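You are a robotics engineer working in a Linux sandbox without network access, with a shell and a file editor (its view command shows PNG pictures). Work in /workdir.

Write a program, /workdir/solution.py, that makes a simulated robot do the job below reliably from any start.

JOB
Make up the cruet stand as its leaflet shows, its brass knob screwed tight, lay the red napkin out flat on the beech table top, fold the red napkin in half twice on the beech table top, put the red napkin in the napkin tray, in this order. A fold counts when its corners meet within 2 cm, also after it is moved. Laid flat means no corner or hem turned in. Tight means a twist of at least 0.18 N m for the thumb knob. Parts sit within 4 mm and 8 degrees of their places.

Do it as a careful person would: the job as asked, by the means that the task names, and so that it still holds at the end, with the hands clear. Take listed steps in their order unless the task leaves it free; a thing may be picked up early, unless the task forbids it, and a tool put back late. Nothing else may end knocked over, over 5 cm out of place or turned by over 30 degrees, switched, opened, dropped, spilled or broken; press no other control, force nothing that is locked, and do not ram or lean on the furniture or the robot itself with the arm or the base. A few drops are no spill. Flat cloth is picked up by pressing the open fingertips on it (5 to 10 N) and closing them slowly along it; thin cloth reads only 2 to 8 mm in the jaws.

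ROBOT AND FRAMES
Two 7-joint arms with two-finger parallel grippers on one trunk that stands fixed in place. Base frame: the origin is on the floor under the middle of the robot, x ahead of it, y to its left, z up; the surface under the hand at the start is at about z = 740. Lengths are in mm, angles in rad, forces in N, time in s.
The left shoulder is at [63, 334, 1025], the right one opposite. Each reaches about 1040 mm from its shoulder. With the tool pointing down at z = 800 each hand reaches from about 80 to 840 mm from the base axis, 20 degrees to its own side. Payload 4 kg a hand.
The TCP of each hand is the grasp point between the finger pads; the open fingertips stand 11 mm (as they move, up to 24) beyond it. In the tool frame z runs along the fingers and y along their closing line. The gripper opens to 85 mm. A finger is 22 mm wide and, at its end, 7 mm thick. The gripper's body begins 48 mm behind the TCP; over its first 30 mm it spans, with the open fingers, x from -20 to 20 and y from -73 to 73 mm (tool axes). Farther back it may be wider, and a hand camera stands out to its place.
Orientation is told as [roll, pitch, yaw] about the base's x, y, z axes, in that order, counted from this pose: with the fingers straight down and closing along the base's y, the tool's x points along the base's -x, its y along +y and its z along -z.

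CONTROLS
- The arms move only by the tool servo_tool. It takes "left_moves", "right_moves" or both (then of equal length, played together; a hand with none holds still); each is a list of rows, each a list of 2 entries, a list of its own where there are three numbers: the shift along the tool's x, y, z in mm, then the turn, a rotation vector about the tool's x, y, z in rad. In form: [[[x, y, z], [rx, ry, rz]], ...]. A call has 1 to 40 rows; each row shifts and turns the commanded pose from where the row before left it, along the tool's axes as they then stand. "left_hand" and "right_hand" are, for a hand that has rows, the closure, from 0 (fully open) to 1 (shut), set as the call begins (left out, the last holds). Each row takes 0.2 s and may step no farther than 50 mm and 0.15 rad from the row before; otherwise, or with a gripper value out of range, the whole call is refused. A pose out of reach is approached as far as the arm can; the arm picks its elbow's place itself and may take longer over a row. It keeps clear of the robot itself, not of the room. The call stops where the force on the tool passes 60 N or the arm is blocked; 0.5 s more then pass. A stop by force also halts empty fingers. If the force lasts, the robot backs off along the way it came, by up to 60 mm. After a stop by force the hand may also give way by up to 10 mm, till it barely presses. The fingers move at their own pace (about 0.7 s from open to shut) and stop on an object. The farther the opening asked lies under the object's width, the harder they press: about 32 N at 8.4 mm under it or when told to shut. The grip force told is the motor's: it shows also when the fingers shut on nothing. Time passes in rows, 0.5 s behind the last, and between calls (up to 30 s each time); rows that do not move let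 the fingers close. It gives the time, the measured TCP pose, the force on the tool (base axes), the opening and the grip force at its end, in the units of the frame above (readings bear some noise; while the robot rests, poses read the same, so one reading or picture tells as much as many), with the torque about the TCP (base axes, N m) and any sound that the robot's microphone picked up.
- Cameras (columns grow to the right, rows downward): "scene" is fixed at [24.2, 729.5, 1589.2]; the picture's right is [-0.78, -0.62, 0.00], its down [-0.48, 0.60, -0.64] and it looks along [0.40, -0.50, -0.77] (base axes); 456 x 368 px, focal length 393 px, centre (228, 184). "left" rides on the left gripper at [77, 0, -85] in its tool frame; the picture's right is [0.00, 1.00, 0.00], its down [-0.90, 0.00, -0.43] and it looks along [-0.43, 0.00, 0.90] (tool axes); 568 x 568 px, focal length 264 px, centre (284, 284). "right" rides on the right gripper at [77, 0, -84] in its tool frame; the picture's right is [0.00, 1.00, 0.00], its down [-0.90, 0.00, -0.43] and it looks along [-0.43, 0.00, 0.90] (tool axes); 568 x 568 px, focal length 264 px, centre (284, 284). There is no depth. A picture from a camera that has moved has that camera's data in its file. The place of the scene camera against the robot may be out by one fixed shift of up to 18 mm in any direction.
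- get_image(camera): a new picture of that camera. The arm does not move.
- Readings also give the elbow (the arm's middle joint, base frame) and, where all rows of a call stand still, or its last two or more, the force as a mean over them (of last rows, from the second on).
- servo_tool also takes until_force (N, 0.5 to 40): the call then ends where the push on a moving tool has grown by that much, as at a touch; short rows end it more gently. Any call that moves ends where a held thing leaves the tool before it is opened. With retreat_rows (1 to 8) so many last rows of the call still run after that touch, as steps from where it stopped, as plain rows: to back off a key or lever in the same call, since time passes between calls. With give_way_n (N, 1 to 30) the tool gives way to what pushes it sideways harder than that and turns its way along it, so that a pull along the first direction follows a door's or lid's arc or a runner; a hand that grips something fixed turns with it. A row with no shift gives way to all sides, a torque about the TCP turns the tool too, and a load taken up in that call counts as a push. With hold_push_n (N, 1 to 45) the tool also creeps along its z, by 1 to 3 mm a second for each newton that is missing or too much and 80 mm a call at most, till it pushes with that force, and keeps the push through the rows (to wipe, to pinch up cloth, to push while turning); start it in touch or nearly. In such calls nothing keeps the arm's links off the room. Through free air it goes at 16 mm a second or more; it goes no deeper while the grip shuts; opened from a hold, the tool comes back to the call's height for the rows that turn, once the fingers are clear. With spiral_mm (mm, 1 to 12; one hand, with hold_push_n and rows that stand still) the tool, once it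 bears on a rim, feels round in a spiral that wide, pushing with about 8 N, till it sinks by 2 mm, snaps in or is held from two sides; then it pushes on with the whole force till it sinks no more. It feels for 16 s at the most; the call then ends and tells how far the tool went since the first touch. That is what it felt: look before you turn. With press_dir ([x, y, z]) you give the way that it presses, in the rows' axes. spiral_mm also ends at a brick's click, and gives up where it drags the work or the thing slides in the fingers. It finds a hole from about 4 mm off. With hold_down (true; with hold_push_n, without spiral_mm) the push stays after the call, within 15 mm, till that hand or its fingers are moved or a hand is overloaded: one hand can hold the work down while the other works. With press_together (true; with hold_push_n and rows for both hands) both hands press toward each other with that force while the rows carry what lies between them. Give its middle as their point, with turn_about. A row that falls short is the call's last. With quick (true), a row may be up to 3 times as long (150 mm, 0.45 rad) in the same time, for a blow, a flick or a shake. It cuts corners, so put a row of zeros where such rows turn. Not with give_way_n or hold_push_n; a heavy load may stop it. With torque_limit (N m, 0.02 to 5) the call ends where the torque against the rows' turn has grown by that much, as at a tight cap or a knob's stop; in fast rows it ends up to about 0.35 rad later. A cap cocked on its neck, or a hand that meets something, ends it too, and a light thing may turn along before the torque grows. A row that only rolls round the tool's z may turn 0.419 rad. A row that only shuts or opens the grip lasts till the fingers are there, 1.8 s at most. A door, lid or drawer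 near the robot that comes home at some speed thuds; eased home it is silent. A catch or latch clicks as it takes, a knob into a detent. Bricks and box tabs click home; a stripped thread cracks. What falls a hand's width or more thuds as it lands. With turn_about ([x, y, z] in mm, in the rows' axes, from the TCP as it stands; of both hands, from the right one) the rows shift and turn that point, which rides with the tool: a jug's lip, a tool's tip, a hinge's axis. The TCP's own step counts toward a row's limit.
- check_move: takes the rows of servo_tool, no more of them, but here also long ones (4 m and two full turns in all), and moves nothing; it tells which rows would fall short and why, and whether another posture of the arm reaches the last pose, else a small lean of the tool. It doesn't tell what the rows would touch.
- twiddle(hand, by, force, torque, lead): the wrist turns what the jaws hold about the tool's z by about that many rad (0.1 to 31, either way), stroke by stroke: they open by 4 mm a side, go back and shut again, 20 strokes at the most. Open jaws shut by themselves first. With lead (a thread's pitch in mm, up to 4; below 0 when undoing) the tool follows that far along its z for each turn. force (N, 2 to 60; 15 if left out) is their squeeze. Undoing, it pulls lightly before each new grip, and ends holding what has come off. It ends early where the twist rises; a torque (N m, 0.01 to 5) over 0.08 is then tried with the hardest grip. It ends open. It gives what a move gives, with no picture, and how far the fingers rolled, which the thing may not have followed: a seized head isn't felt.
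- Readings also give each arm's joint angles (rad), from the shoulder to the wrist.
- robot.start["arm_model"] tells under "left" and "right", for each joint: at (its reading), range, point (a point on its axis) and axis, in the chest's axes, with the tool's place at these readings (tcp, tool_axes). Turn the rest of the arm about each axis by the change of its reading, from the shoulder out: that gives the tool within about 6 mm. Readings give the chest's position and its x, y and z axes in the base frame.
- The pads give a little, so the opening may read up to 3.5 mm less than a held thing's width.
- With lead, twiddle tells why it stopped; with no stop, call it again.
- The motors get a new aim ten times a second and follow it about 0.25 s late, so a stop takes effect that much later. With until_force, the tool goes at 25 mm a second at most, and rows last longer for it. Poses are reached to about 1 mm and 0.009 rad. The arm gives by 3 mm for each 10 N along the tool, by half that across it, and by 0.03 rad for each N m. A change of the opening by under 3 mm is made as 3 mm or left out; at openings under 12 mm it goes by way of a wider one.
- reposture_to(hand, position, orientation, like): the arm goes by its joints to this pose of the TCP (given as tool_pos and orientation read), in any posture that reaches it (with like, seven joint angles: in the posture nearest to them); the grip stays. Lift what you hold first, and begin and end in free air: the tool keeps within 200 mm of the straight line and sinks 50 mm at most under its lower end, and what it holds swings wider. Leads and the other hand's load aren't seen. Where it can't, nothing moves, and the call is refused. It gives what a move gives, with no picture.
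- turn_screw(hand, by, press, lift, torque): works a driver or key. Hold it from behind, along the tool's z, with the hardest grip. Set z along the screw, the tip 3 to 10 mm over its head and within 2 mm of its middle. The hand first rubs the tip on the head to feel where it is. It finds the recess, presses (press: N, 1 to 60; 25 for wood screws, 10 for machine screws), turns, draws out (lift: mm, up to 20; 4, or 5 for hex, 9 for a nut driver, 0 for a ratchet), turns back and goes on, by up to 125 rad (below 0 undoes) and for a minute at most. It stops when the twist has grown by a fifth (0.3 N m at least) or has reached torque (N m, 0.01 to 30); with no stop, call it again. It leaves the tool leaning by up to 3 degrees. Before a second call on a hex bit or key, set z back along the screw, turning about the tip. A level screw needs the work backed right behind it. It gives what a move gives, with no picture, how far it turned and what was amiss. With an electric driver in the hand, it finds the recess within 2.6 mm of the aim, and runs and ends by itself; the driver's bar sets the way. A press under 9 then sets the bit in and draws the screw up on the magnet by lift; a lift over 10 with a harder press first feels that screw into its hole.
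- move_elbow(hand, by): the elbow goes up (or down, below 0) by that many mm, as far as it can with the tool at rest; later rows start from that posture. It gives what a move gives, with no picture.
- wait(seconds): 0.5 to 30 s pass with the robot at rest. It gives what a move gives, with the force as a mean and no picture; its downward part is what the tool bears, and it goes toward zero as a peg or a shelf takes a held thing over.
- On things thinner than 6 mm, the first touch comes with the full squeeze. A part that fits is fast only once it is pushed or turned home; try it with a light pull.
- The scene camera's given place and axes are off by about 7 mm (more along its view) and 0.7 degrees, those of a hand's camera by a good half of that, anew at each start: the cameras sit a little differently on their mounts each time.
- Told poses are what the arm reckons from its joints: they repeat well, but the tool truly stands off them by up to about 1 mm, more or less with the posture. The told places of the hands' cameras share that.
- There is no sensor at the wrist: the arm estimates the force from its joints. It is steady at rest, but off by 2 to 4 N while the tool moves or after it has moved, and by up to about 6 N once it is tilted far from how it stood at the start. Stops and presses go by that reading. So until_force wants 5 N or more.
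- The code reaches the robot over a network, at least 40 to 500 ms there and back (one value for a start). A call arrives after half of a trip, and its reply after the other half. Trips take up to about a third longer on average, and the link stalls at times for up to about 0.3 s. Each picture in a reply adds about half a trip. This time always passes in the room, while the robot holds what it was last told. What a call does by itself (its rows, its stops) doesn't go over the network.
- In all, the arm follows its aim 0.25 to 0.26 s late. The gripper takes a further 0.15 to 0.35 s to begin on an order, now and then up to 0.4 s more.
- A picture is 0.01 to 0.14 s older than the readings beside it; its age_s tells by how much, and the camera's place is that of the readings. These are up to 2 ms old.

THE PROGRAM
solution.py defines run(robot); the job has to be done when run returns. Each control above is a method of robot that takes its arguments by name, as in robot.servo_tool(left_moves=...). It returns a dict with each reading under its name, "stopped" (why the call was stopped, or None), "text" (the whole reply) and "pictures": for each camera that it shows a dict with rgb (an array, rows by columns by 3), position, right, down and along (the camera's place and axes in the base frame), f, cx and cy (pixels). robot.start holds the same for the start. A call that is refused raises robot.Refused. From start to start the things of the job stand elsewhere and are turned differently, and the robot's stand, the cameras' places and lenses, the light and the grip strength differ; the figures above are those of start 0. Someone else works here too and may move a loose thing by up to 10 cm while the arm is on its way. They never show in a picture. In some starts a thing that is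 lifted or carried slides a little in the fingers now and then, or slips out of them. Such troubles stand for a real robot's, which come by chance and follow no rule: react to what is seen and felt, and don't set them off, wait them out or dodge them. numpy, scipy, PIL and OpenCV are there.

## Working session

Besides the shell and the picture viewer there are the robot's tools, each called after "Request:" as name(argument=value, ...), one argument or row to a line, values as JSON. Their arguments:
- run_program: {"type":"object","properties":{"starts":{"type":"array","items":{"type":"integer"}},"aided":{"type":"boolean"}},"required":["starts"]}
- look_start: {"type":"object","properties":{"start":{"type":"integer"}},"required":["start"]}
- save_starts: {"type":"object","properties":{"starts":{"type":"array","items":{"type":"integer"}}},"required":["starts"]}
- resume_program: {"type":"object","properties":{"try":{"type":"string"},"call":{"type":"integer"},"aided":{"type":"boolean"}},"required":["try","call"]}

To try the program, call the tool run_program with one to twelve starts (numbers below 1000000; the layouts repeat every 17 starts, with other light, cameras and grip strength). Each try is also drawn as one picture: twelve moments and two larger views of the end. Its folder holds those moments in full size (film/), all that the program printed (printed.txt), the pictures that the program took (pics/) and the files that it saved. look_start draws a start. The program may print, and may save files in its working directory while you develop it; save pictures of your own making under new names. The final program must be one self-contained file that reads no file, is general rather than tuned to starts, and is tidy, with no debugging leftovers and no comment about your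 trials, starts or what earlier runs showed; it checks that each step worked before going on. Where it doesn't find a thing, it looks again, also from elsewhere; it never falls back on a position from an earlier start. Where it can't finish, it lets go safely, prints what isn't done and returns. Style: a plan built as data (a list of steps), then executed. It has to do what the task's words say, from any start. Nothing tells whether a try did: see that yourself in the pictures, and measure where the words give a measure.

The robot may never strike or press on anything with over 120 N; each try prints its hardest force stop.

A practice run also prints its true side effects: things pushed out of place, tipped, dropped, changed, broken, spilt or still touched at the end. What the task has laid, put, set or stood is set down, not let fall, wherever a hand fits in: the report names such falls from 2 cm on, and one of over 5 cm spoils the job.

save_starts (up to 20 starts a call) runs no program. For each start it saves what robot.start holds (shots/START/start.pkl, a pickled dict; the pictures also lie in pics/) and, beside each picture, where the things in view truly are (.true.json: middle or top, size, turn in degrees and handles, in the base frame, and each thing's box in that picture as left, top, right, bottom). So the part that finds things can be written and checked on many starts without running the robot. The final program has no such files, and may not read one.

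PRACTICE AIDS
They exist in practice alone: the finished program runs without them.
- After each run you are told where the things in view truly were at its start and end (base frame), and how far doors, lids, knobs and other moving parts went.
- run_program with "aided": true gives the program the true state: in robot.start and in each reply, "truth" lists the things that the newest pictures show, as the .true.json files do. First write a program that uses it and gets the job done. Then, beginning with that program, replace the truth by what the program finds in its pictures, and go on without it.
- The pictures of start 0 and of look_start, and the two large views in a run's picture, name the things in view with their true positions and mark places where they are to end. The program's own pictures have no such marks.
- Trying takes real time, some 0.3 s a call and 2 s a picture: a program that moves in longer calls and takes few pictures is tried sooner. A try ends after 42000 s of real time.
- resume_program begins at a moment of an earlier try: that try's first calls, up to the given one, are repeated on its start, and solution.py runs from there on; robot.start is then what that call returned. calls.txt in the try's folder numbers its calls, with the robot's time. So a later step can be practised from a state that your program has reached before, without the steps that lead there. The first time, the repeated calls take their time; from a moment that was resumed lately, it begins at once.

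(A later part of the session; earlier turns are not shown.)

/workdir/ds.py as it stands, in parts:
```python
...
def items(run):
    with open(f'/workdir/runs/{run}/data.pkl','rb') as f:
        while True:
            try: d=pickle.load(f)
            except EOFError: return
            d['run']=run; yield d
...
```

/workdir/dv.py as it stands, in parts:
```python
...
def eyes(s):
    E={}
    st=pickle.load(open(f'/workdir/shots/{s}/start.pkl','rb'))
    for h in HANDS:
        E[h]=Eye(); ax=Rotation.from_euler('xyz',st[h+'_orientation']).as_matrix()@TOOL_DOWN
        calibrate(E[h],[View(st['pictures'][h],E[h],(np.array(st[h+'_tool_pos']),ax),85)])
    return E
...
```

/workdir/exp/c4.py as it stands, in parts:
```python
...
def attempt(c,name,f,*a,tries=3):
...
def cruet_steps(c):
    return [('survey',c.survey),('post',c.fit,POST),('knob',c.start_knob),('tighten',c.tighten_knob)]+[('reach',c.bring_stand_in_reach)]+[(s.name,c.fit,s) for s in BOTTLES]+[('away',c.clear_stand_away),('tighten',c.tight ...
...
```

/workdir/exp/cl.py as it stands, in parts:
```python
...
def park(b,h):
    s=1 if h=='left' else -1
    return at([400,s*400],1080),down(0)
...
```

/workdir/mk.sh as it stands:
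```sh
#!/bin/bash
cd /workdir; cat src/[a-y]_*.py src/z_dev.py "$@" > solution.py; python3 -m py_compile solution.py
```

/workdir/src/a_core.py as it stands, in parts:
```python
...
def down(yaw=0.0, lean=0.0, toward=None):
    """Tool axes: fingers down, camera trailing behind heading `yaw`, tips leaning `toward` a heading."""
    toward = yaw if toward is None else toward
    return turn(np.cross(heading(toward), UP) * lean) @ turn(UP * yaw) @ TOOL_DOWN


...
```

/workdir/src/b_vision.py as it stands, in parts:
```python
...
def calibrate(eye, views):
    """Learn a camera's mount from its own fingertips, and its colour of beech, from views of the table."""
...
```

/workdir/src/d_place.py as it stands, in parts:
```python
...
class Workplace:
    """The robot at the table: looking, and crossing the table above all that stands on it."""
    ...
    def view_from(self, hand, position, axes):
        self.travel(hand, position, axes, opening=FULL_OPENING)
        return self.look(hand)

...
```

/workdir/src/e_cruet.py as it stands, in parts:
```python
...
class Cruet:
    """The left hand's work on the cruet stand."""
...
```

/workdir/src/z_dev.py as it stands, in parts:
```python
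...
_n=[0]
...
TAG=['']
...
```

View /workdir/runs/007_start9/film.png

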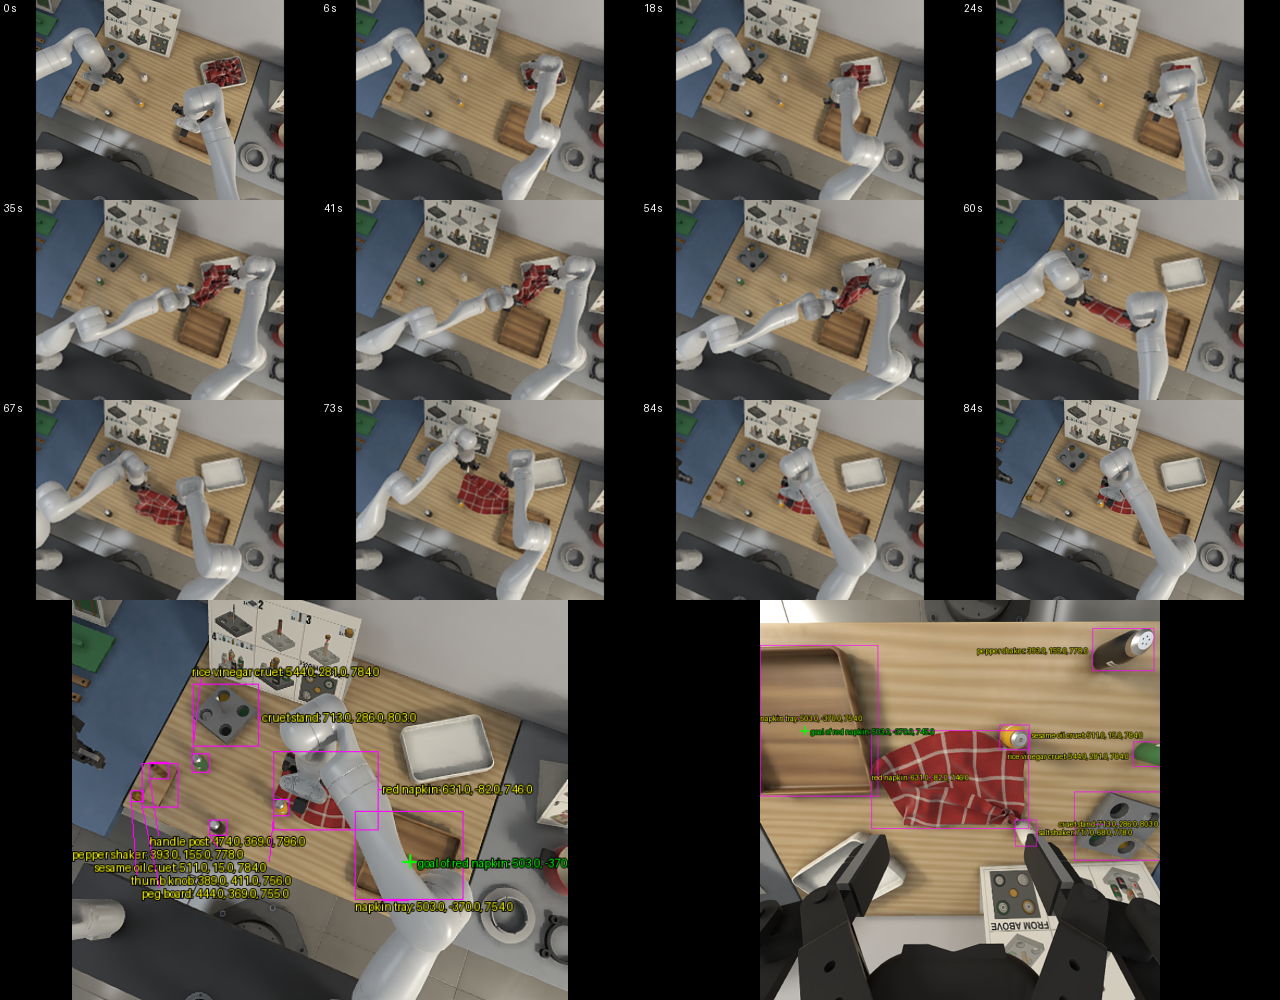

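```bash
cd /workdir; cat exp/c4.py; sed -n 1,300p src/e_cruet.py
```

```text
KN={}
def T(b):
    for t in b.now.get('truth') or []:
        if 'centre' in t: KN[t['name']]=t
def cmp(tag,part):
    t=KN.get(part.shape.name)
    log('   ',tag,part.shape.name,np.round(part.middle,1),'tilt',round(np.degrees(part.tilt)),'axis',np.round(part.axis,2),'score',round(part.score,2),*(['err',np.round(part.middle-t['centre'],1),'true tilt',t['tilt']] if t else []))
def wrapm(cls,name,after):
    f=getattr(cls,name)
    def g(self,*a,**k):
        r=f(self,*a,**k); after(self,r,*a); return r
    setattr(cls,name,g)
wrapm(Workplace,'look',lambda s,r,*a:T(s.body))
wrapm(Cruet,'examine',lambda s,r,*a:cmp('EXAM',r))
def _pres(s,r,shape,entry):
    TAG[0]='aimed:'+shape.name; s.place.look('left'); TAG[0]=''
    st=KN['cruet stand']; y=np.radians(st['yaw']); c=np.array(st['centre']); t=np.array(KN[shape.name]['centre'])
    goal=min([c+54.5*heading(y+np.pi/4+i*np.pi/2) for i in range(4)]+[c],key=lambda g:apart(g,t)); R=s.body.pose('left')[1]
    log('    AIM',shape.name,'miss(tool)',np.round(R.T@at(t-goal,0),1)[:2],'hand err',np.round(R.T@(s.in_hand().middle-t),1),'stand err',np.round(R.T@at(s.stand.middle-c,0),1)[:2],'score',round(s.held.score,2))
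wrapm(Cruet,'present',_pres)
def _home(s,r,v,sh):
    p=fit_outline(v,s.home(sh),np.eye(3),[1,1,3,FIXED,FIXED],(5,3,2)); log('    HOME',sh.name,r,np.round(p.middle-s.home(sh).middle,1),round(p.score,2),round(p.shows_in(v),2))
wrapm(Cruet,'is_home',_home)
wrapm(Cruet,'knob_height',lambda s,r:log('    KNOBH',r,KN['thumb knob']['centre']))
wrapm(Cruet,'survey',lambda s,r:log('    SURV',*["%s %.0f t%.0f %.2f"%(p.shape.name[:4],np.linalg.norm(p.middle-KN[p.shape.name]["centre"]),p.tilt,p.score) for p in s.loose.values()]))
def attempt(c,name,f,*a,tries=3):
    for i in range(tries):
        log('== STEP',name)
        try: f(*a); return True
        except Failed as e:
            log('!! FAILED',name,e); print('retry',name,':',e)
            try: c.let_go()
            except Failed as e: log('!! LETGO FAILED',e); print('letgo',e)
    print('GAVE UP',name); return False
def cruet_steps(c):
    return [('survey',c.survey),('post',c.fit,POST),('knob',c.start_knob),('tighten',c.tighten_knob)]+[('reach',c.bring_stand_in_reach)]+[(s.name,c.fit,s) for s in BOTTLES]+[('away',c.clear_stand_away),('tighten',c.tighten_knob),('check',c.check)]
def run(robot):
    w=Workplace(robot); c=Cruet(w)
    for st in cruet_steps(c):
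        if not attempt(c,*st): return
    print('done')


# ---------------------------------------------------------------- making up the cruet stand

PAD = 12.0
YAWS = np.radians(np.arange(0, 360, 7.5))
TIP_LEAN = np.radians(62)
THREAD_LEAD, KNOB_TORQUE = 1.5, 0.3


class Cruet:
    """The left hand's work on the cruet stand."""

    hand = "left"

    def __init__(self, place):
        self.place, self.body = place, place.body
        self.stand, self.board, self.held = None, np.zeros((0, 3)), None
        self.loose, self.fitted, self.mirages, self.surveys = {}, [], [], 0

    # ---- looking

    def survey(self):
        """Look over the left half of the table from four sides, each time from a little elsewhere."""
        place, eye = self.place, self.place.eyes[self.hand]
        aside = 45 * heading(2.4 * self.surveys) * min(self.surveys, 1)
        self.surveys += 1
        place.park("right")
        views = [place.view_from(self.hand, aside + [x, y, 1090], down(0, lean))
                 for x, y, lean in ((420, 470, 0), (420, 110, 0), (610, 110, 0.2), (610, 470, 0.2))]
        if self.stand is None:
            calibrate(eye, views)
            stand = find_stand(views)
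            place.table = Table(views, stand)
            close = [place.view_from(self.hand, at(stand.middle - 20 * heading(yaw), 930), down(yaw))
                     for yaw in (0, 2.1, -2.1)]
            stand = read_wells(close, find_stand(close[-1:]))
            unmoved = [view for view in views + close if fit_stand([view], stand)[1] > 60]
            self.stand = refine_mount(eye, stand, views, unmoved)
        else:
            self.stand = find_stand(views, self.stand)
        self.loose = {}
        for shape in SHAPES:
            part = None if shape in self.fitted else self.search(views, shape)
            if part:
                self.loose[shape] = part
        if POST in self.loose and self.loose[POST].foot[2] > BOARD_TOP - 4:
            self.board = fit_board(views, self.loose[POST])

    def search(self, views, shape, near=None):
        """Find a loose part on the table, else on the stand."""
        def allowed(points):
            fine = self.place.table.may_bear(points) & ((self.stand.outside_by(points) < 4) == on_stand)
            if near is not None:
                fine &= np.linalg.norm((points - near)[..., :2], axis=-1) < 140
            others = [part for part in self.loose.values() if part.shape is not shape] + self.fitted_parts()
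            for other in others + [part for part in self.mirages if part.shape is shape]:
                for share in (-0.3, 0, 0.3):
                    along = other.middle + other.axis * share * other.shape.height
                    fine &= np.linalg.norm((points - along)[..., :2], axis=-1) > other.shape.radius + 6
            return fine

        for on_stand, grounds in ((False, [TABLE, BOARD_TOP] if shape is POST else [TABLE]),
                                  (True, [STAND_TOP, WELL_FLOOR])):
            part = find_part(views, shape, allowed, grounds)
            if part or near is not None and self.stand.outside_by(near) > 30:
                return part
        return None

    def views_around(self, point, height):
        """Three pictures of a place: from either side, and last from over it."""
        return [self.place.view_from(self.hand, at(point + offset, height), TOOL_DOWN)
                for offset in ([10, -75, 0], [10, 75, 0], [0, 0, 0])]

    def examine(self, shape):
        """Find a loose part and take a close look at it."""
        for _ in range(5):
            if shape not in self.loose:
                self.survey()
            rough = self.loose.pop(shape, None)
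            if rough is None:
                continue
            views = self.views_around(rough.middle, CLEAR + 14)
            found = self.search(views, shape, near=rough.middle)
            if found and apart(found.middle, rough.middle) < 30:
                part = study_part(views, found)
                if shape is KNOB and part.toppled and not part.inverted and part.axis @ rough.axis < 0:
                    part = Part(shape, part.middle, -part.swing, part.score)
                if part.score > 0.35 and min(part.shows_in([view]) for view in views) > 0.1:
                    self.loose[shape] = part
                    return part
                self.mirages.append(found)
            elif found:
                self.loose[shape] = found
        self.mirages = []
        raise Failed(f"the {shape.name} was not found")

    def home(self, shape):
        """A part as it sits when it is fitted."""
        if shape in BOTTLES:
            return Part(shape, self.stand.seat(shape.tint) + UP * shape.height / 2)
        return Part(shape, self.stand.middle + UP * (shape.height / 2 + (POST.height if shape is KNOB else 0)))

    def fitted_parts(self):
        return [self.home(shape) for shape in self.fitted]

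    def look_at_stand(self):
        views = self.views_around(self.stand.middle - [25, 0, 0], 950)
        try:
            self.stand = find_stand(views, self.stand)
        except Failed:
            self.survey()
            views = self.views_around(self.stand.middle - [25, 0, 0], 950)
            self.stand = find_stand(views, self.stand)
        return views

    def is_home(self, views, shape):
        home = self.home(shape)
        part = fit_outline(views, home, np.eye(3), [1, 1, 3, FIXED, FIXED], (5, 3, 2))
        return part.score + 0.4 * part.shows_in(views) > 0.48 and np.linalg.norm(part.middle - home.middle) < 5

    # ---- choosing poses

    def obstacles(self, without):
        parts = [part for part in (*self.loose.values(), *self.fitted_parts()) if part.shape is not without]
        return np.vstack([self.stand.cloud(), self.board, self.place.table.leaflet_cloud()]
                         + [part.cloud() for part in parts])

    def rate(self, poses, opening, cloud):
        """How good these poses are for the hand, by room around it, reach and wrist; below 0 is no good."""
        arm, worth, wrist = self.body.arms[self.hand], [], []
        for index, (position, axes) in enumerate(poses):
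            near = cloud[np.linalg.norm(cloud - position, axis=1) < 330]
            room = clearance(position, axes, opening, near) if len(near) else np.inf
            if room < 1.5 or arm.stretch(position, axes) > 0.99:
                return -1.0
            joints, miss = self.body.foresee(self.hand, poses[:index + 1])
            worth.append(20 + min(room, 12) - min(miss, 30) - 30 * max(abs(joints[5]) - 1.85, 0))
            wrist.append(joints[6])
        winding = abs(wrap((max(wrist) + min(wrist)) / 2)) + np.ptp(wrist) / 2
        return min(worth) - 30 * max(winding - 2.6, 0)

    def grip_pose(self, part, axes):
        """The pose that has a part's gripping place between the pads, with the fingers off the ground."""
        shape = part.shape
        height = shape.height - shape.grip_height if part.inverted else shape.grip_height
        position = part.foot + part.axis * height - PAD * axes[:, 2]
        ground = max(part.middle[2] - shape.half_height(part.tilt), TABLE)
        return at(position, max(position[2], ground + 2.5 + droop(axes, 2 * shape.radius))), axes

    def grip_from_above(self, part, leans=(0.0,), rises=(0.0,)):
        outward = bearing(part.middle - self.body.arms[self.hand].shoulder)
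        lying = 0.3 < part.tilt < 2.8
        yaws = bearing(part.axis) + np.add.outer([0, np.pi], [-0.2, 0, 0.2]).ravel() if lying else YAWS
        cloud, opening = self.obstacles(part.shape), 2 * part.shape.radius + 18
        for lean, rise in itertools.product(leans, rises):
            options = [self.grip_pose(part.moved(UP * rise, np.eye(3)), down(yaw, lean, outward)) for yaw in yaws]
            rated = [(self.rate([pose], opening, cloud) + np.cos(yaw) - 40 * abs(pose[1][2, 1]) * (not lying)
                      - 10 * abs(pose[1][:, 1] @ part.axis) * lying, pose) for yaw, pose in zip(yaws, options)]
            worth, pose = max(rated, key=lambda option: option[0])
            if worth > 5:
                return pose
        return None

    def tipping(self, part, way, cloud):
        """The worth, the grip and the last pose for tipping a part so that its end along `way` comes down."""
        shape = part.shape
        grip = self.grip_pose(part, down(way + np.pi, TIP_LEAN, way))
        swing = turn(np.cross(UP, heading(way)) * np.pi / 2)
        after = (grip[0] + UP * max(shape.grip_height - shape.radius, 3), swing @ grip[1])
        return self.rate([grip, after], 2 * shape.radius + 18, cloud), grip, after

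    def tipping_ways(self, spot):
        """The headings in which the arm can tip a thing: about at right angles to its reach."""
        return bearing(spot - self.body.arms[self.hand].shoulder) + np.array([-1.2, -0.8, -1.6, 1.2, 0.8, 1.6])

    def best_tipping(self, part):
        """Hover over a part ready to tip it where it lies; None if the arm can't do that there."""
        ways = self.tipping_ways(part.middle) if part.inverted else [bearing(-part.axis)]
        cloud = self.obstacles(part.shape)
        options = sorted((self.tipping(part, way, cloud) for way in ways), key=lambda option: -option[0])
        for worth, grip, after in options[:2]:
            if worth > 25:
                self.hover(part, grip, then=[after])
                if self.body.reaches(self.hand, [grip, (grip[0] + 60 * UP, grip[1]), (grip[0] + 60 * UP, after[1]), after]):
                    return grip, after
        return None

    def free_spots(self, cloud, here):
        """A few other places on the table with much room around them, at an easy reach; the best first."""
        table = self.place.table
        spots = mesh(np.arange(table.front + 90, table.leaflet_foot - 80, 20),
                     np.arange(table.left - 520, table.left - 60, 20), TABLE).reshape(-1, 3)
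        room = np.linalg.norm(spots[:, None, :2] - cloud[None, ::3, :2], axis=2).min(1)
        reach = np.linalg.norm((spots - self.body.arms[self.hand].shoulder)[:, :2], axis=1)
        chosen = [here]
        for index in np.argsort(np.maximum(np.abs(reach - 510) - 60, 0) - np.minimum(room, 110)):
            if len(chosen) < 9 and room[index] > 45 and all(apart(spots[index], other) > 55 for other in chosen):
                chosen.append(spots[index])
        if len(chosen) == 1:
            raise Failed("there is no free spot on the table")
        return chosen[1:]

    # ---- handling

    def in_hand(self):
        position, axes = self.body.pose(self.hand)
        return self.held.moved(position, axes)

    def hold(self, part):
        position, axes = self.body.pose(self.hand)
        self.held = part.moved(-axes.T @ position, axes.T)

    def check_width(self, shape):
        if not -8 < self.body.width(self.hand) - 2 * shape.radius < 9:
            raise Failed(f"the {shape.name} is not between the fingers")

    def hover(self, part, grip, then=()):
        self.place.travel(self.hand, *grip, CLEAR + droop(grip[1], 0), opening=2 * part.shape.radius + 18, then=then)

    def pick_up(self, part, grip):
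        """Take a part that the hand hovers over."""
        body, place, hand, shape = self.body, self.place, self.hand, part.shape
        position, axes = grip
        place.lower(hand, position, axes)
        body.settle(hand, position, axes)
        views = [place.look(hand)]
        seen = fit_outline(views, part, np.eye(3), [3, 3, FIXED, FIXED, FIXED])
        if seen.shows_in(views) < 0.15 or apart(seen.middle, part.middle) > 6:
            raise Failed(f"the {shape.name} is no longer where it was")
        if apart(seen.middle, part.middle) < 2.5:
            seen = part
        body.settle(hand, position + seen.middle - part.middle, axes)
        body.jaws(hand, 0)
        self.check_width(shape)
        del self.loose[shape]
        self.hold(seen)
        self.held = self.held.moved([0, -self.held.middle[1], 0], np.eye(3))
        body.shift(hand, 25 * UP, step=10)
        self.check_width(shape)

    def carry(self, position, axes):
        """Bring the held part over a position, above all else on the table."""
        level = CLEAR + max(np.linalg.norm(self.held.cloud(), axis=1).max(), droop(axes, 0))
        self.place.travel(self.hand, position, axes, level)
        self.check_width(self.held.shape)

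    def release(self):
        self.body.jaws(self.hand, 2 * self.held.shape.radius + 14)
        self.held = None
        position, axes = self.body.aim[self.hand]
        above = at(position, max(position[2] + 15, CLEAR + droop(axes, 0)))
        self.body.go(self.hand, above, self.body.leaning(self.hand, above, axes, 0.99), step=25)

    def touch_down(self, lowest, highest, force=6):
        """Lower the hand till the part bears, which it can between two heights of the TCP; gives the height."""
        height = np.inf
        for _ in range(6):
            touched = self.body.go(self.hand, at(self.body.aim[self.hand][0], lowest), until_force=force)
            before, height = height, self.body.pose(self.hand)[0][2]
            if not touched or height < highest or before - height < 3:
                break
        return height

    def set_down(self, spot, axes):
        """Put the held part on the table at a spot, with the hand in these axes."""
        part = self.held.moved(np.zeros(3), axes)
        position = at(spot, TABLE + part.shape.half_height(part.tilt)) - part.middle
        self.place.lower(self.hand, at(position, min(position[2] + 45, self.body.aim[self.hand][0][2])), axes)
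        self.touch_down(position[2] - 12, position[2] + 8)
        self.loose[part.shape] = self.in_hand()
        self.release()

    def put_aside(self):
        """Take the held part to a free spot; unless it is upright, to one where it can be tipped up."""
        part, axes = self.in_hand(), self.body.aim[self.hand][1]
        shape, cloud = part.shape, self.obstacles(part.shape)
        spots = self.free_spots(cloud, part.middle)
        spot = spots[0]
        if part.toppled:
            def worth(option):
                middles, swings = resting(shape, np.array([[*option[0][:2], option[1] + np.pi]]), TABLE, np.pi / 2)
                return round(self.tipping(Part(shape, middles[0], swings[0]), option[1], cloud)[0])

            spot, way = max(((spot, way) for spot in spots for way in self.tipping_ways(spot)), key=worth)
            if not part.inverted:
                axes = turn(UP * (way - bearing(-part.axis))) @ axes
        self.carry(at(spot - axes @ self.held.middle, CLEAR), axes)
        self.set_down(spot, axes)

    def fetch(self, shape):
        """Get a part upright into the hand, first standing it up or bringing it in reach if need be."""
        for _ in range(7):
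            part = self.examine(shape)
            upright = part.tilt < 0.1 and part.score > (0.7 if shape is KNOB else 0.45)
            grip = self.grip_from_above(part) if upright else None
            if grip:
                self.hover(part, grip)
                return self.pick_up(part, grip)
            tip = self.best_tipping(part) if part.toppled else None
```

```bash
cd /workdir; sed -n 300,493p src/e_cruet.py
```

```text
            tip = self.best_tipping(part) if part.toppled else None
            if tip:
                grip, (_, tipped) = tip
                self.pick_up(part, grip)
                self.body.shift(self.hand, 35 * UP, step=15)
                try:
                    self.body.go(self.hand, self.body.aim[self.hand][0], tipped, swing=0.1)
                except OutOfReach:
                    tipped = grip[1]
                self.set_down(part.middle, tipped)
                continue
            grip = self.grip_from_above(part, leans=(0.0, 0.25, 0.5), rises=(0, 5, 10))
            if grip is None:
                raise Failed(f"there is no room for the fingers around the {shape.name}")
            self.hover(part, grip)
            self.pick_up(part, grip)
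            self.put_aside()
        raise Failed(f"the {shape.name} would not stand upright")

    def pose_over(self, foot, axes):
        """The TCP position that puts the held part's foot at a point."""
        return foot - axes @ self.held.foot

    def present(self, shape, entry):
        """Bring the held part's foot just over the place where it goes in, at the height `entry`."""
        cloud, home = self.obstacles(shape), self.home(shape)
        inward = bearing(self.stand.middle - home.middle) if shape in BOTTLES else 0.0

        def worth(yaw):
            poses = [(self.pose_over(at(home.foot, z), down(yaw)), down(yaw)) for z in (home.foot[2], entry + 10)]
            rating = self.rate(poses, 2 * shape.radius + 14, cloud[cloud[:, 2] > STAND_TOP])
            return rating + 4 * np.cos(yaw - inward) if rating > 0 else -9

        yaw = max(YAWS, key=worth)
        if worth(yaw) < 0:
            raise Failed(f"the hand has no way to the place of the {shape.name}")
        axes = down(yaw)
        self.carry(self.pose_over(home.foot, axes), axes)
        view = self.place.look(self.hand)
        self.stand = find_stand([view], self.stand)
        if apart(self.home(shape).middle, home.middle) > 8:
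            return self.present(shape, entry)
        slid = max((self.in_hand().moved(-UP * by, np.eye(3)) for by in range(-2, 22, 2)),
                   key=lambda part: fit_outline([view], part, axes, [FIXED] * 5, (2,)).score)
        seen = fit_outline([view], slid, axes, [0.1, FIXED, 3, FIXED, FIXED], (3, 2))
        if seen.score < (0.5 if shape is KNOB else 0.25):
            raise Failed(f"the {shape.name} has turned in the fingers")
        self.hold(seen)
        position = self.pose_over(at(self.home(shape).foot, entry + 6), axes)
        self.place.lower(self.hand, position, axes)
        self.body.settle(self.hand, position, axes)
        return position[2] - 6

    def insert(self, shape, entry):
        """Lower the held part into its place, feeling for the opening if it meets the rim."""
        rim = self.present(shape, entry)
        seated = rim - entry + self.home(shape).foot[2]
        height = self.touch_down(seated - 8, rim + 4)
        if height > seated + 3:
            self.body.play({self.hand: [self.body.aim[self.hand]] * 2}, hold_push_n=8, spiral_mm=5)
            height = self.touch_down(seated - 8, seated + 4, force=9)
        if height > seated + 22:
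            raise Failed(f"the {shape.name} does not go home")

    # ---- steps

    def fit(self, shape):
        """Put the post over the rod, or a bottle into the well of its colour."""
        if shape not in self.loose and self.is_home(self.look_at_stand(), shape):
            return self.fitted.append(shape)
        self.fetch(shape)
        self.insert(shape, STAND_TOP if shape in BOTTLES else ROD_TOP)
        self.release()
        if not self.is_home(self.look_at_stand(), shape):
            raise Failed(f"the {shape.name} does not sit in its place")
        self.fitted.append(shape)

    def knob_height(self):
        """How far the knob stands over its seat, or None if it isn't on the rod."""
        views, home = self.look_at_stand(), self.home(KNOB)
        rough = max((home.moved(UP * rise, np.eye(3)) for rise in range(0, 15, 2)),
                    key=lambda part: part.shows_in(views, alone=True))
        part = fit_outline(views, rough, np.eye(3), [2, 2, 4, FIXED, FIXED], (4, 3, 2))
        on_rod = part.shows_in(views) > 0.3 and apart(part.middle, home.middle) < 4
        return part.middle[2] - home.middle[2] if on_rod else None

    def twist_knob(self, by):
        """Turn the knob on; tells whether it came tight."""
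        reply = self.body.call("twiddle", hand=self.hand, by=by, lead=THREAD_LEAD, torque=KNOB_TORQUE)
        self.body.aim[self.hand] = self.body.pose(self.hand)
        return "torque asked for" in (reply["stopped"] or "")

    def start_knob(self):
        if KNOB not in self.loose and self.knob_height() is not None:
            return
        self.fetch(KNOB)
        rim = self.present(KNOB, ROD_TOP)
        if self.touch_down(rim - 8, rim + 4, force=5) < rim - 6:
            raise Failed("the knob missed the rod")
        self.twist_knob(9)
        self.release()
        if self.knob_height() is None:
            raise Failed("the knob did not take the thread")

    def tighten_knob(self):
        rise = self.knob_height()
        if rise is None:
            self.start_knob()
            rise = self.knob_height() or 0.0
        position = self.home(KNOB).middle + UP * (rise + PAD + 1)
        self.place.travel(self.hand, position, TOOL_DOWN, ROD_TOP + 55, opening=44)
        self.place.lower(self.hand, position, TOOL_DOWN)
        self.body.settle(self.hand, position, TOOL_DOWN)
        tight = any(self.twist_knob(31) for _ in range(5))
        self.body.shift(self.hand, 45 * UP, step=20)
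        rise = self.knob_height()
        if not tight or rise is None or rise > 3.5:
            raise Failed("the knob is not screwed down tight")
        self.fitted = [shape for shape in self.fitted if shape is not KNOB] + [KNOB]

    def move_stand(self, spot):
        """Carry the stand by its top to a spot, just off the table."""
        body, place, hand = self.body, self.place, self.hand
        top, width = (self.home(KNOB).middle, 2 * KNOB.radius) if KNOB in self.fitted else (at(self.stand.middle, ROD_TOP - 3), 8)
        way = at(spot, 0) - at(top, 0)
        yaw = bearing(top + way / 2 - body.arms[hand].shoulder)
        axes = min((body.leaning(hand, end + 50 * UP, down(yaw)) for end in (top, top + way)), key=lambda r: -r[2, 2])
        position = top - PAD * axes[:, 2] + UP * 11 * abs(axes[2, 0])
        place.travel(hand, position, axes, ROD_TOP + 55, opening=44)
        place.lower(hand, position, axes)
        body.jaws(hand, 0)
        if abs(body.width(hand) - width) > 7:
            raise Failed("the cruet stand is not between the fingers")
        body.shift(hand, 11 * UP, step=4)
        body.shift(hand, way, step=10)
        body.go(hand, position + way, step=4)
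        body.jaws(hand, 44)
        body.shift(hand, 45 * UP, step=20)
        self.stand = Stand(top + way, self.stand.angle, self.stand.tints)
        self.look_at_stand()

    def stand_spots(self):
        """Places on the beech top to which the stand can be carried straight, past all that lies about."""
        table, here = self.place.table, self.stand.middle
        spots = mesh(np.arange(table.front + 100, table.leaflet_foot - 100, 10),
                     np.arange(table.left - 450, table.left - 95, 10), STAND_TOP).reshape(-1, 3)
        cloud = np.vstack([self.board, table.leaflet_cloud()[:1]] + [part.cloud() for part in self.loose.values()])
        axes = turn(UP * (self.stand.angle - np.pi / 4))
        local, ways = (cloud[::2] - here) @ axes, (spots - here) @ axes
        least = np.minimum(np.abs(local[:, :2]).max(1) - 0.5, STAND_HALF + 10)
        free = [(np.abs(local - share * ways[:, None])[..., :2].max(2) > least).all(1) for share in np.linspace(0, 1, 16)]
        return spots[np.all(free, 0)]

    def bring_stand_in_reach(self):
        arm = self.body.arms[self.hand]

        def stretch(middle):
            return max(arm.stretch(at(middle + self.stand.well(index) - self.stand.middle, 860), TOOL_DOWN)
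                       for index in range(4))

        if stretch(self.stand.middle) > 0.995:
            spots = [spot for spot in self.stand_spots() if stretch(spot) < 0.97]
            if spots:
                self.move_stand(min(spots, key=lambda spot: apart(spot, self.stand.middle)))

    def clear_stand_away(self):
        """Move the finished stand to the left, so that the middle of the table is free."""
        arm = self.body.arms[self.hand]
        spots = [spot for spot in self.stand_spots() if arm.stretch(at(spot, 930), TOOL_DOWN) < 0.97]
        if spots:
            best = max(spots, key=lambda spot: spot[1] - 0.1 * apart(spot, self.stand.middle))
            if best[1] > self.stand.middle[1] + 25:
                self.move_stand(best)

    def check(self):
        """Make sure that all parts still sit in their places."""
        views = self.look_at_stand()
        for shape in BOTTLES:
            if not self.is_home(views, shape):
                self.fitted = [other for other in self.fitted if other is not shape]
                self.fit(shape)

    def let_go(self):
        """Set down what the hand still holds and draw it clear; what is known of the parts no longer counts."""
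        body, hand = self.body, self.hand
        body.play({hand: [body.aim[hand]] * 3})
        if self.held is not None and body.width(hand) > 8:
            try:
                self.put_aside()
            except Failed:
                self.touch_down(TABLE + 20, TABLE + 30)
        self.held, self.loose = None, {}
        body.jaws(hand, max(body.width(hand) + 14, 44))
        self.place.withdraw(hand)
```

```bash
cd /workdir; cat > exp/c5.py <<'P'
def run(robot):
    w=Workplace(robot); c=Cruet(w)
    for st in cruet_steps(c):
        if not attempt(c,*st): return
    w.park('left')
    TAG[0]='rsurvey'
    views=[w.view_from('right',[x,y,1060],down(0,lean)) for x,y,lean in ((420,-350,0),(420,-50,0),(600,-50,0.2),(600,-350,0.2))]
    calibrate(w.eyes['right'],views)
    t=w.table
    _pickle.dump(dict(eyes={h:(e.mount,e.beech) for h,e in w.eyes.items()},table=dict(t.__dict__),stand=(c.stand.middle,c.stand.angle,c.stand.tints),board=c.board),open('state.pkl','wb'))
    print('done at call',_n[0],'front',t.front,'left',t.left,'stand',c.stand.middle.round())
P
./mk.sh exp/c4.py exp/c5.py
```

```text
(no output)
```

Request:
run_program(
  starts=[9,4,1,8,16,13],
  aided=true,
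)

```text
start 9: the program ran to its end; ended at 899 s after 298 calls; force stops 0; side effects: none; picture: runs/087_start9/film.png
truly, at the start (base frame, mm): cruet stand middle [713.0, 286.0, 803.0], turned -107.0 degrees; handle post middle [474.0, 369.0, 796.0], turned -90.0 degrees; salt shaker middle [661.0, 56.0, 778.0], turned -145.0 degrees; pepper shaker middle [393.0, 155.0, 778.0], turned 102.0 degrees; sesame oil cruet middle [511.0, 15.0, 784.0], turned -92.0 degrees; rice vinegar cruet middle [544.0, 281.0, 784.0], turned -110.0 degrees; thumb knob middle [389.0, 411.0, 756.0], turned -48.0 degrees; red napkin middle [860.0, -357.0, 770.0], its own corners [[746.0, -296.0, 759.0], [832.0, -462.0, 756.0], [985.0, -403.0, 757.0], [883.0, -255.0, 757.0]], 32% lying open; beech table top top [698.0, -50.0, 740.0], turned -90.0 degrees; napkin tray top [508.0, -370.0, 745.0], turned -90.0 degrees; napkin tray middle [508.0, -370.0, 754.0], turned -90.0 degrees; peg board middle [444.0, 369.0, 755.0], turned -90.0 degrees; leaflet middle [928.0, 187.0, 873.0], turned -88.0 degrees
truly, at the end (base frame, mm): cruet stand middle [714.0, 341.0, 803.0], turned -107.0 degrees; handle post middle [713.0, 341.0, 810.0], turned -90.0 degrees; salt shaker middle [688.0, 389.0, 790.0], turned 154.0 degrees; pepper shaker middle [664.0, 315.0, 790.0], turned 132.0 degrees; sesame oil cruet middle [763.0, 366.0, 796.0], turned 118.0 degrees; rice vinegar cruet middle [739.0, 292.0, 796.0], turned 10.0 degrees; thumb knob middle [714.0, 341.0, 865.0], turned -40.0 degrees; red napkin middle [860.0, -357.0, 770.0], its own corners [[746.0, -296.0, 759.0], [832.0, -462.0, 756.0], [985.0, -403.0, 757.0], [883.0, -255.0, 757.0]], 32% lying open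; beech table top top [698.0, -50.0, 740.0], turned -90.0 degrees; napkin tray top [508.0, -370.0, 745.0], turned -90.0 degrees; napkin tray middle [508.0, -370.0, 754.0], turned -90.0 degrees; peg board middle [444.0, 369.0, 755.0], turned -90.0 degrees; linen basket middle [860.0, -359.0, 758.0], turned -56.0 degrees
done at call 298 front 350.0 left 440.0 stand [712. 340. 766.]

start 4: the program ran to its end; ended at 657 s after 302 calls; force stops 0; side effects: none; picture: runs/087_start4/film.png
truly, at the start (base frame, mm): cruet stand middle [565.0, 253.0, 803.0], turned -69.0 degrees; handle post middle [419.0, 491.0, 796.0], turned -93.0 degrees; salt shaker middle [400.0, 207.0, 778.0], turned 45.0 degrees; pepper shaker middle [279.0, 488.0, 778.0], turned 118.0 degrees; sesame oil cruet middle [468.0, 397.0, 784.0], turned -160.0 degrees; rice vinegar cruet middle [373.0, 306.0, 784.0], turned 91.0 degrees; thumb knob middle [346.0, 537.0, 756.0], turned 165.0 degrees; red napkin middle [661.0, -243.0, 770.0], its own corners [[610.0, -124.0, 759.0], [573.0, -307.0, 756.0], [730.0, -357.0, 757.0], [742.0, -178.0, 757.0]], 32% lying open; beech table top top [598.0, 50.0, 740.0], turned -90.0 degrees; napkin tray top [408.0, -270.0, 745.0], turned -90.0 degrees; linen basket middle [659.0, -244.0, 758.0], turned -95.0 degrees; peg board middle [389.0, 492.0, 755.0], turned -93.0 degrees; napkin tray middle [408.0, -270.0, 754.0], turned -90.0 degrees; leaflet middle [800.0, 292.0, 873.0], turned -86.0 degrees
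truly, at the end (base frame, mm): cruet stand middle [563.0, 441.0, 803.0], turned -69.0 degrees; handle post middle [562.0, 441.0, 810.0], turned -75.0 degrees; salt shaker middle [512.0, 462.0, 790.0], turned 30.0 degrees; pepper shaker middle [540.0, 390.0, 790.0], turned -159.0 degrees; sesame oil cruet middle [584.0, 491.0, 796.0], turned 87.0 degrees; rice vinegar cruet middle [614.0, 418.0, 796.0], turned -120.0 degrees; thumb knob middle [563.0, 441.0, 865.0], turned 165.0 degrees; red napkin middle [661.0, -243.0, 770.0], its own corners [[610.0, -124.0, 759.0], [573.0, -307.0, 756.0], [730.0, -357.0, 757.0], [742.0, -178.0, 757.0]], 32% lying open; beech table top top [598.0, 50.0, 740.0], turned -90.0 degrees; napkin tray top [408.0, -270.0, 745.0], turned -90.0 degrees; linen basket middle [659.0, -244.0, 758.0], turned -95.0 degrees; peg board middle [389.0, 492.0, 755.0], turned -92.0 degrees; napkin tray middle [408.0, -270.0, 754.0], turned -90.0 degrees; splash collar middle [373.0, -565.0, 753.0], turned -90.0 degrees; enamel pot middle [548.0, -685.0, 781.0], turned -90.0 degrees
done at call 302 front 250.0 left 540.0 stand [562. 440. 766.]

start 1: the program ran to its end; ended at 688 s after 273 calls; force stops 0; side effects: none; picture: runs/087_start1/film.png
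truly, at the start (base frame, mm): cruet stand middle [659.0, 187.0, 803.0], turned -142.0 degrees; handle post middle [492.0, 449.0, 796.0], turned -94.0 degrees; salt shaker middle [414.0, 209.0, 778.0], turned 176.0 degrees; pepper shaker middle [530.0, 344.0, 778.0], turned -1.0 degrees; sesame oil cruet middle [402.0, 363.0, 784.0], turned -102.0 degrees; rice vinegar cruet middle [408.0, 120.0, 784.0], turned 19.0 degrees; thumb knob middle [589.0, 456.0, 751.0], turned 153.0 degrees; red napkin middle [741.0, -239.0, 770.0], its own corners [[677.0, -126.0, 759.0], [661.0, -313.0, 756.0], [822.0, -345.0, 757.0], [815.0, -165.0, 757.0]], 33% lying open; beech table top top [698.0, 50.0, 740.0], turned -90.0 degrees; napkin tray top [508.0, -270.0, 745.0], turned -90.0 degrees; napkin tray middle [508.0, -270.0, 754.0], turned -90.0 degrees; peg board middle [462.0, 451.0, 755.0], turned -94.0 degrees; linen basket middle [740.0, -240.0, 758.0], turned -89.0 degrees; leaflet middle [898.0, 199.0, 873.0], turned -91.0 degrees
truly, at the end (base frame, mm): cruet stand middle [660.0, 445.0, 803.0], turned -144.0 degrees; handle post middle [660.0, 445.0, 810.0], turned -32.0 degrees; salt shaker middle [669.0, 501.0, 790.0], turned 73.0 degrees; pepper shaker middle [605.0, 453.0, 790.0], turned -9.0 degrees; sesame oil cruet middle [716.0, 437.0, 796.0], turned 73.0 degrees; rice vinegar cruet middle [652.0, 392.0, 796.0], turned 94.0 degrees; thumb knob middle [660.0, 445.0, 865.0], turned 104.0 degrees; red napkin middle [741.0, -239.0, 770.0], its own corners [[677.0, -126.0, 759.0], [661.0, -313.0, 756.0], [822.0, -345.0, 757.0], [815.0, -165.0, 757.0]], 33% lying open; beech table top top [698.0, 50.0, 740.0], turned -90.0 degrees; napkin tray top [508.0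, -270.0, 745.0], turned -90.0 degrees; napkin tray middle [508.0, -270.0, 754.0], turned -90.0 degrees; peg board middle [462.0, 451.0, 755.0], turned -94.0 degrees; linen basket middle [740.0, -240.0, 758.0], turned -89.0 degrees; splash collar middle [473.0, -565.0, 753.0], turned -90.0 degrees; enamel pot middle [648.0, -685.0, 781.0], turned -90.0 degrees
done at call 273 front 350.0 left 545.0 stand [659. 445. 766.]

start 8: the program ran to its end; ended at 1014 s after 378 calls; force stops 0; side effects: none; picture: runs/087_start8/film.png
truly, at the start (base frame, mm): cruet stand middle [722.0, 333.0, 803.0], turned 86.0 degrees; handle post middle [576.0, 414.0, 796.0], turned -94.0 degrees; salt shaker middle [560.0, 324.0, 778.0], turned 139.0 degrees; pepper shaker middle [465.0, 137.0, 778.0], turned -166.0 degrees; sesame oil cruet middle [462.0, 338.0, 784.0], turned 166.0 degrees; rice vinegar cruet middle [605.0, 94.0, 784.0], turned 30.0 degrees; thumb knob middle [544.0, 172.0, 751.0], turned 118.0 degrees; red napkin middle [842.0, -280.0, 770.0], its own corners [[729.0, -217.0, 759.0], [812.0, -384.0, 756.0], [966.0, -328.0, 757.0], [867.0, -178.0, 757.0]], 32% lying open; beech table top top [748.0, 0.0, 740.0], turned -90.0 degrees; napkin tray top [558.0, -320.0, 745.0], turned -90.0 degrees; peg board middle [546.0, 416.0, 755.0], turned -94.0 degrees; napkin tray middle [558.0, -320.0, 754.0], turned -90.0 degrees
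truly, at the end (base frame, mm): cruet stand middle [722.0, 394.0, 803.0], turned 85.0 degrees; handle post middle [722.0, 394.0, 810.0], turned -110.0 degrees; salt shaker middle [758.0, 350.0, 790.0], turned -79.0 degrees; pepper shaker middle [765.0, 430.0, 790.0], turned 51.0 degrees; sesame oil cruet middle [681.0, 358.0, 796.0], turned -134.0 degrees; rice vinegar cruet middle [686.0, 437.0, 796.0], turned -23.0 degrees; thumb knob middle [722.0, 394.0, 865.0], turned 179.0 degrees; red napkin middle [842.0, -280.0, 770.0], its own corners [[729.0, -217.0, 759.0], [812.0, -384.0, 756.0], [966.0, -328.0, 757.0], [867.0, -178.0, 757.0]], 32% lying open; beech table top top [748.0, 0.0, 740.0], turned -90.0 degrees; napkin tray top [558.0, -320.0, 745.0], turned -90.0 degrees; napkin tray middle [558.0, -320.0, 754.0], turned -90.0 degrees; peg board middle [546.0, 416.0, 755.0], turned -94.0 degrees; linen basket middle [841.0, -282.0, 758.0], turned -57.0 degrees; splash collar middle [523.0, -615.0, 753.0], turned -90.0 degrees
retry knob : the thumb knob has turned in the fingers
retry knob : the thumb knob has turned in the fingers
done at call 378 front 400.0 left 495.0 stand [722. 395. 766.]

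start 16: the program ran to its end; ended at 1265 s after 313 calls; force stops 0; side effects: none; picture: runs/087_start16/film.png
truly, at the start (base frame, mm): cruet stand middle [702.0, 249.0, 803.0], turned -81.0 degrees; handle post middle [561.0, 331.0, 796.0], turned -88.0 degrees; salt shaker middle [431.0, 137.0, 778.0], turned -94.0 degrees; pepper shaker middle [549.0, 237.0, 778.0], turned -71.0 degrees; sesame oil cruet middle [449.0, 38.0, 784.0], turned 39.0 degrees; rice vinegar cruet middle [577.0, 98.0, 784.0], turned 77.0 degrees; thumb knob middle [634.0, 85.0, 751.0], turned -90.0 degrees; red napkin middle [793.0, -384.0, 770.0], its own corners [[738.0, -266.0, 759.0], [707.0, -451.0, 756.0], [866.0, -495.0, 757.0], [872.0, -315.0, 757.0]], 31% lying open; beech table top top [748.0, -100.0, 740.0], turned -90.0 degrees; napkin tray top [558.0, -420.0, 745.0], turned -90.0 degrees; napkin tray middle [558.0, -420.0, 754.0], turned -90.0 degrees; peg board middle [531.0, 330.0, 755.0], turned -88.0 degrees; linen basket middle [791.0, -385.0, 758.0], turned -93.0 degrees
truly, at the end (base frame, mm): cruet stand middle [705.0, 294.0, 803.0], turned -94.0 degrees; handle post middle [705.0, 294.0, 810.0], turned -109.0 degrees; salt shaker middle [668.0, 335.0, 790.0], turned -164.0 degrees; pepper shaker middle [664.0, 258.0, 790.0], turned -36.0 degrees; sesame oil cruet middle [746.0, 330.0, 796.0], turned -98.0 degrees; rice vinegar cruet middle [741.0, 253.0, 796.0], turned -158.0 degrees; thumb knob middle [705.0, 294.0, 865.0], turned 128.0 degrees; red napkin middle [793.0, -384.0, 770.0], its own corners [[738.0, -266.0, 759.0], [707.0, -451.0, 756.0], [866.0, -495.0, 757.0], [872.0, -315.0, 757.0]], 31% lying open; beech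 table top top [748.0, -100.0, 740.0], turned -90.0 degrees; napkin tray top [558.0, -420.0, 745.0], turned -90.0 degrees; napkin tray middle [558.0, -420.0, 754.0], turned -90.0 degrees; linen basket middle [791.0, -385.0, 758.0], turned -93.0 degrees; peg board middle [531.0, 330.0, 755.0], turned -88.0 degrees
retry tighten : the knob is not screwed down tight
done at call 313 front 395.0 left 395.0 stand [704. 294. 766.]

start 13: the program ran to its end; ended at 1250 s after 316 calls; force stops 0; side effects: none; picture: runs/087_start13/film.png
truly, at the start (base frame, mm): cruet stand middle [671.0, 417.0, 803.0], turned 101.0 degrees; handle post middle [466.0, 494.0, 796.0], turned -102.0 degrees; salt shaker middle [585.0, 541.0, 778.0], turned -48.0 degrees; pepper shaker middle [565.0, 174.0, 778.0], turned 53.0 degrees; sesame oil cruet middle [415.0, 179.0, 784.0], turned 151.0 degrees; rice vinegar cruet middle [404.0, 423.0, 784.0], turned 0.0 degrees; thumb knob middle [404.0, 589.0, 751.0], turned 107.0 degrees; red napkin middle [766.0, -114.0, 770.0], its own corners [[735.0, 12.0, 759.0], [669.0, -163.0, 756.0], [816.0, -238.0, 757.0], [857.0, -63.0, 757.0]], 32% lying open; beech table top top [698.0, 100.0, 740.0], turned -90.0 degrees; napkin tray top [508.0, -220.0, 745.0], turned -90.0 degrees; peg board middle [436.0, 500.0, 755.0], turned -102.0 degrees; napkin tray middle [508.0, -220.0, 754.0], turned -90.0 degrees
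truly, at the end (base frame, mm): cruet stand middle [672.0, 496.0, 803.0], turned 98.0 degrees; handle post middle [672.0, 496.0, 810.0], turned -71.0 degrees; salt shaker middle [716.0, 463.0, 790.0], turned 94.0 degrees; pepper shaker middle [706.0, 540.0, 790.0], turned -74.0 degrees; sesame oil cruet middle [640.0, 451.0, 796.0], turned -163.0 degrees; rice vinegar cruet middle [628.0, 528.0, 796.0], turned -38.0 degrees; thumb knob middle [672.0, 496.0, 865.0], turned 100.0 degrees; red napkin middle [766.0, -114.0, 770.0], its own corners [[735.0, 12.0, 759.0], [669.0, -163.0, 756.0], [816.0, -238.0, 757.0], [857.0, -63.0, 757.0]], 32% lying open; beech table top top [698.0, 100.0, 740.0], turned -90.0 degrees; napkin tray top [508.0, -220.0, 745.0], turned -90.0 degrees; peg board middle [436.0, 500.0, 755.0], turned -102.0 degrees; napkin tray middle [508.0, -220.0, 754.0], turned -90.0 degrees; splash collar middle [473.0, -515.0, 753.0], turned -90.0 degrees; enamel pot middle [648.0, -635.0, 781.0], turned -90.0 degrees; linen basket middle [764.0, -115.0, 758.0], turned -104.0 degrees
retry tighten : the knob is not screwed down tight
done at call 316 front 350.0 left 595.0 stand [671. 496. 766.]
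```

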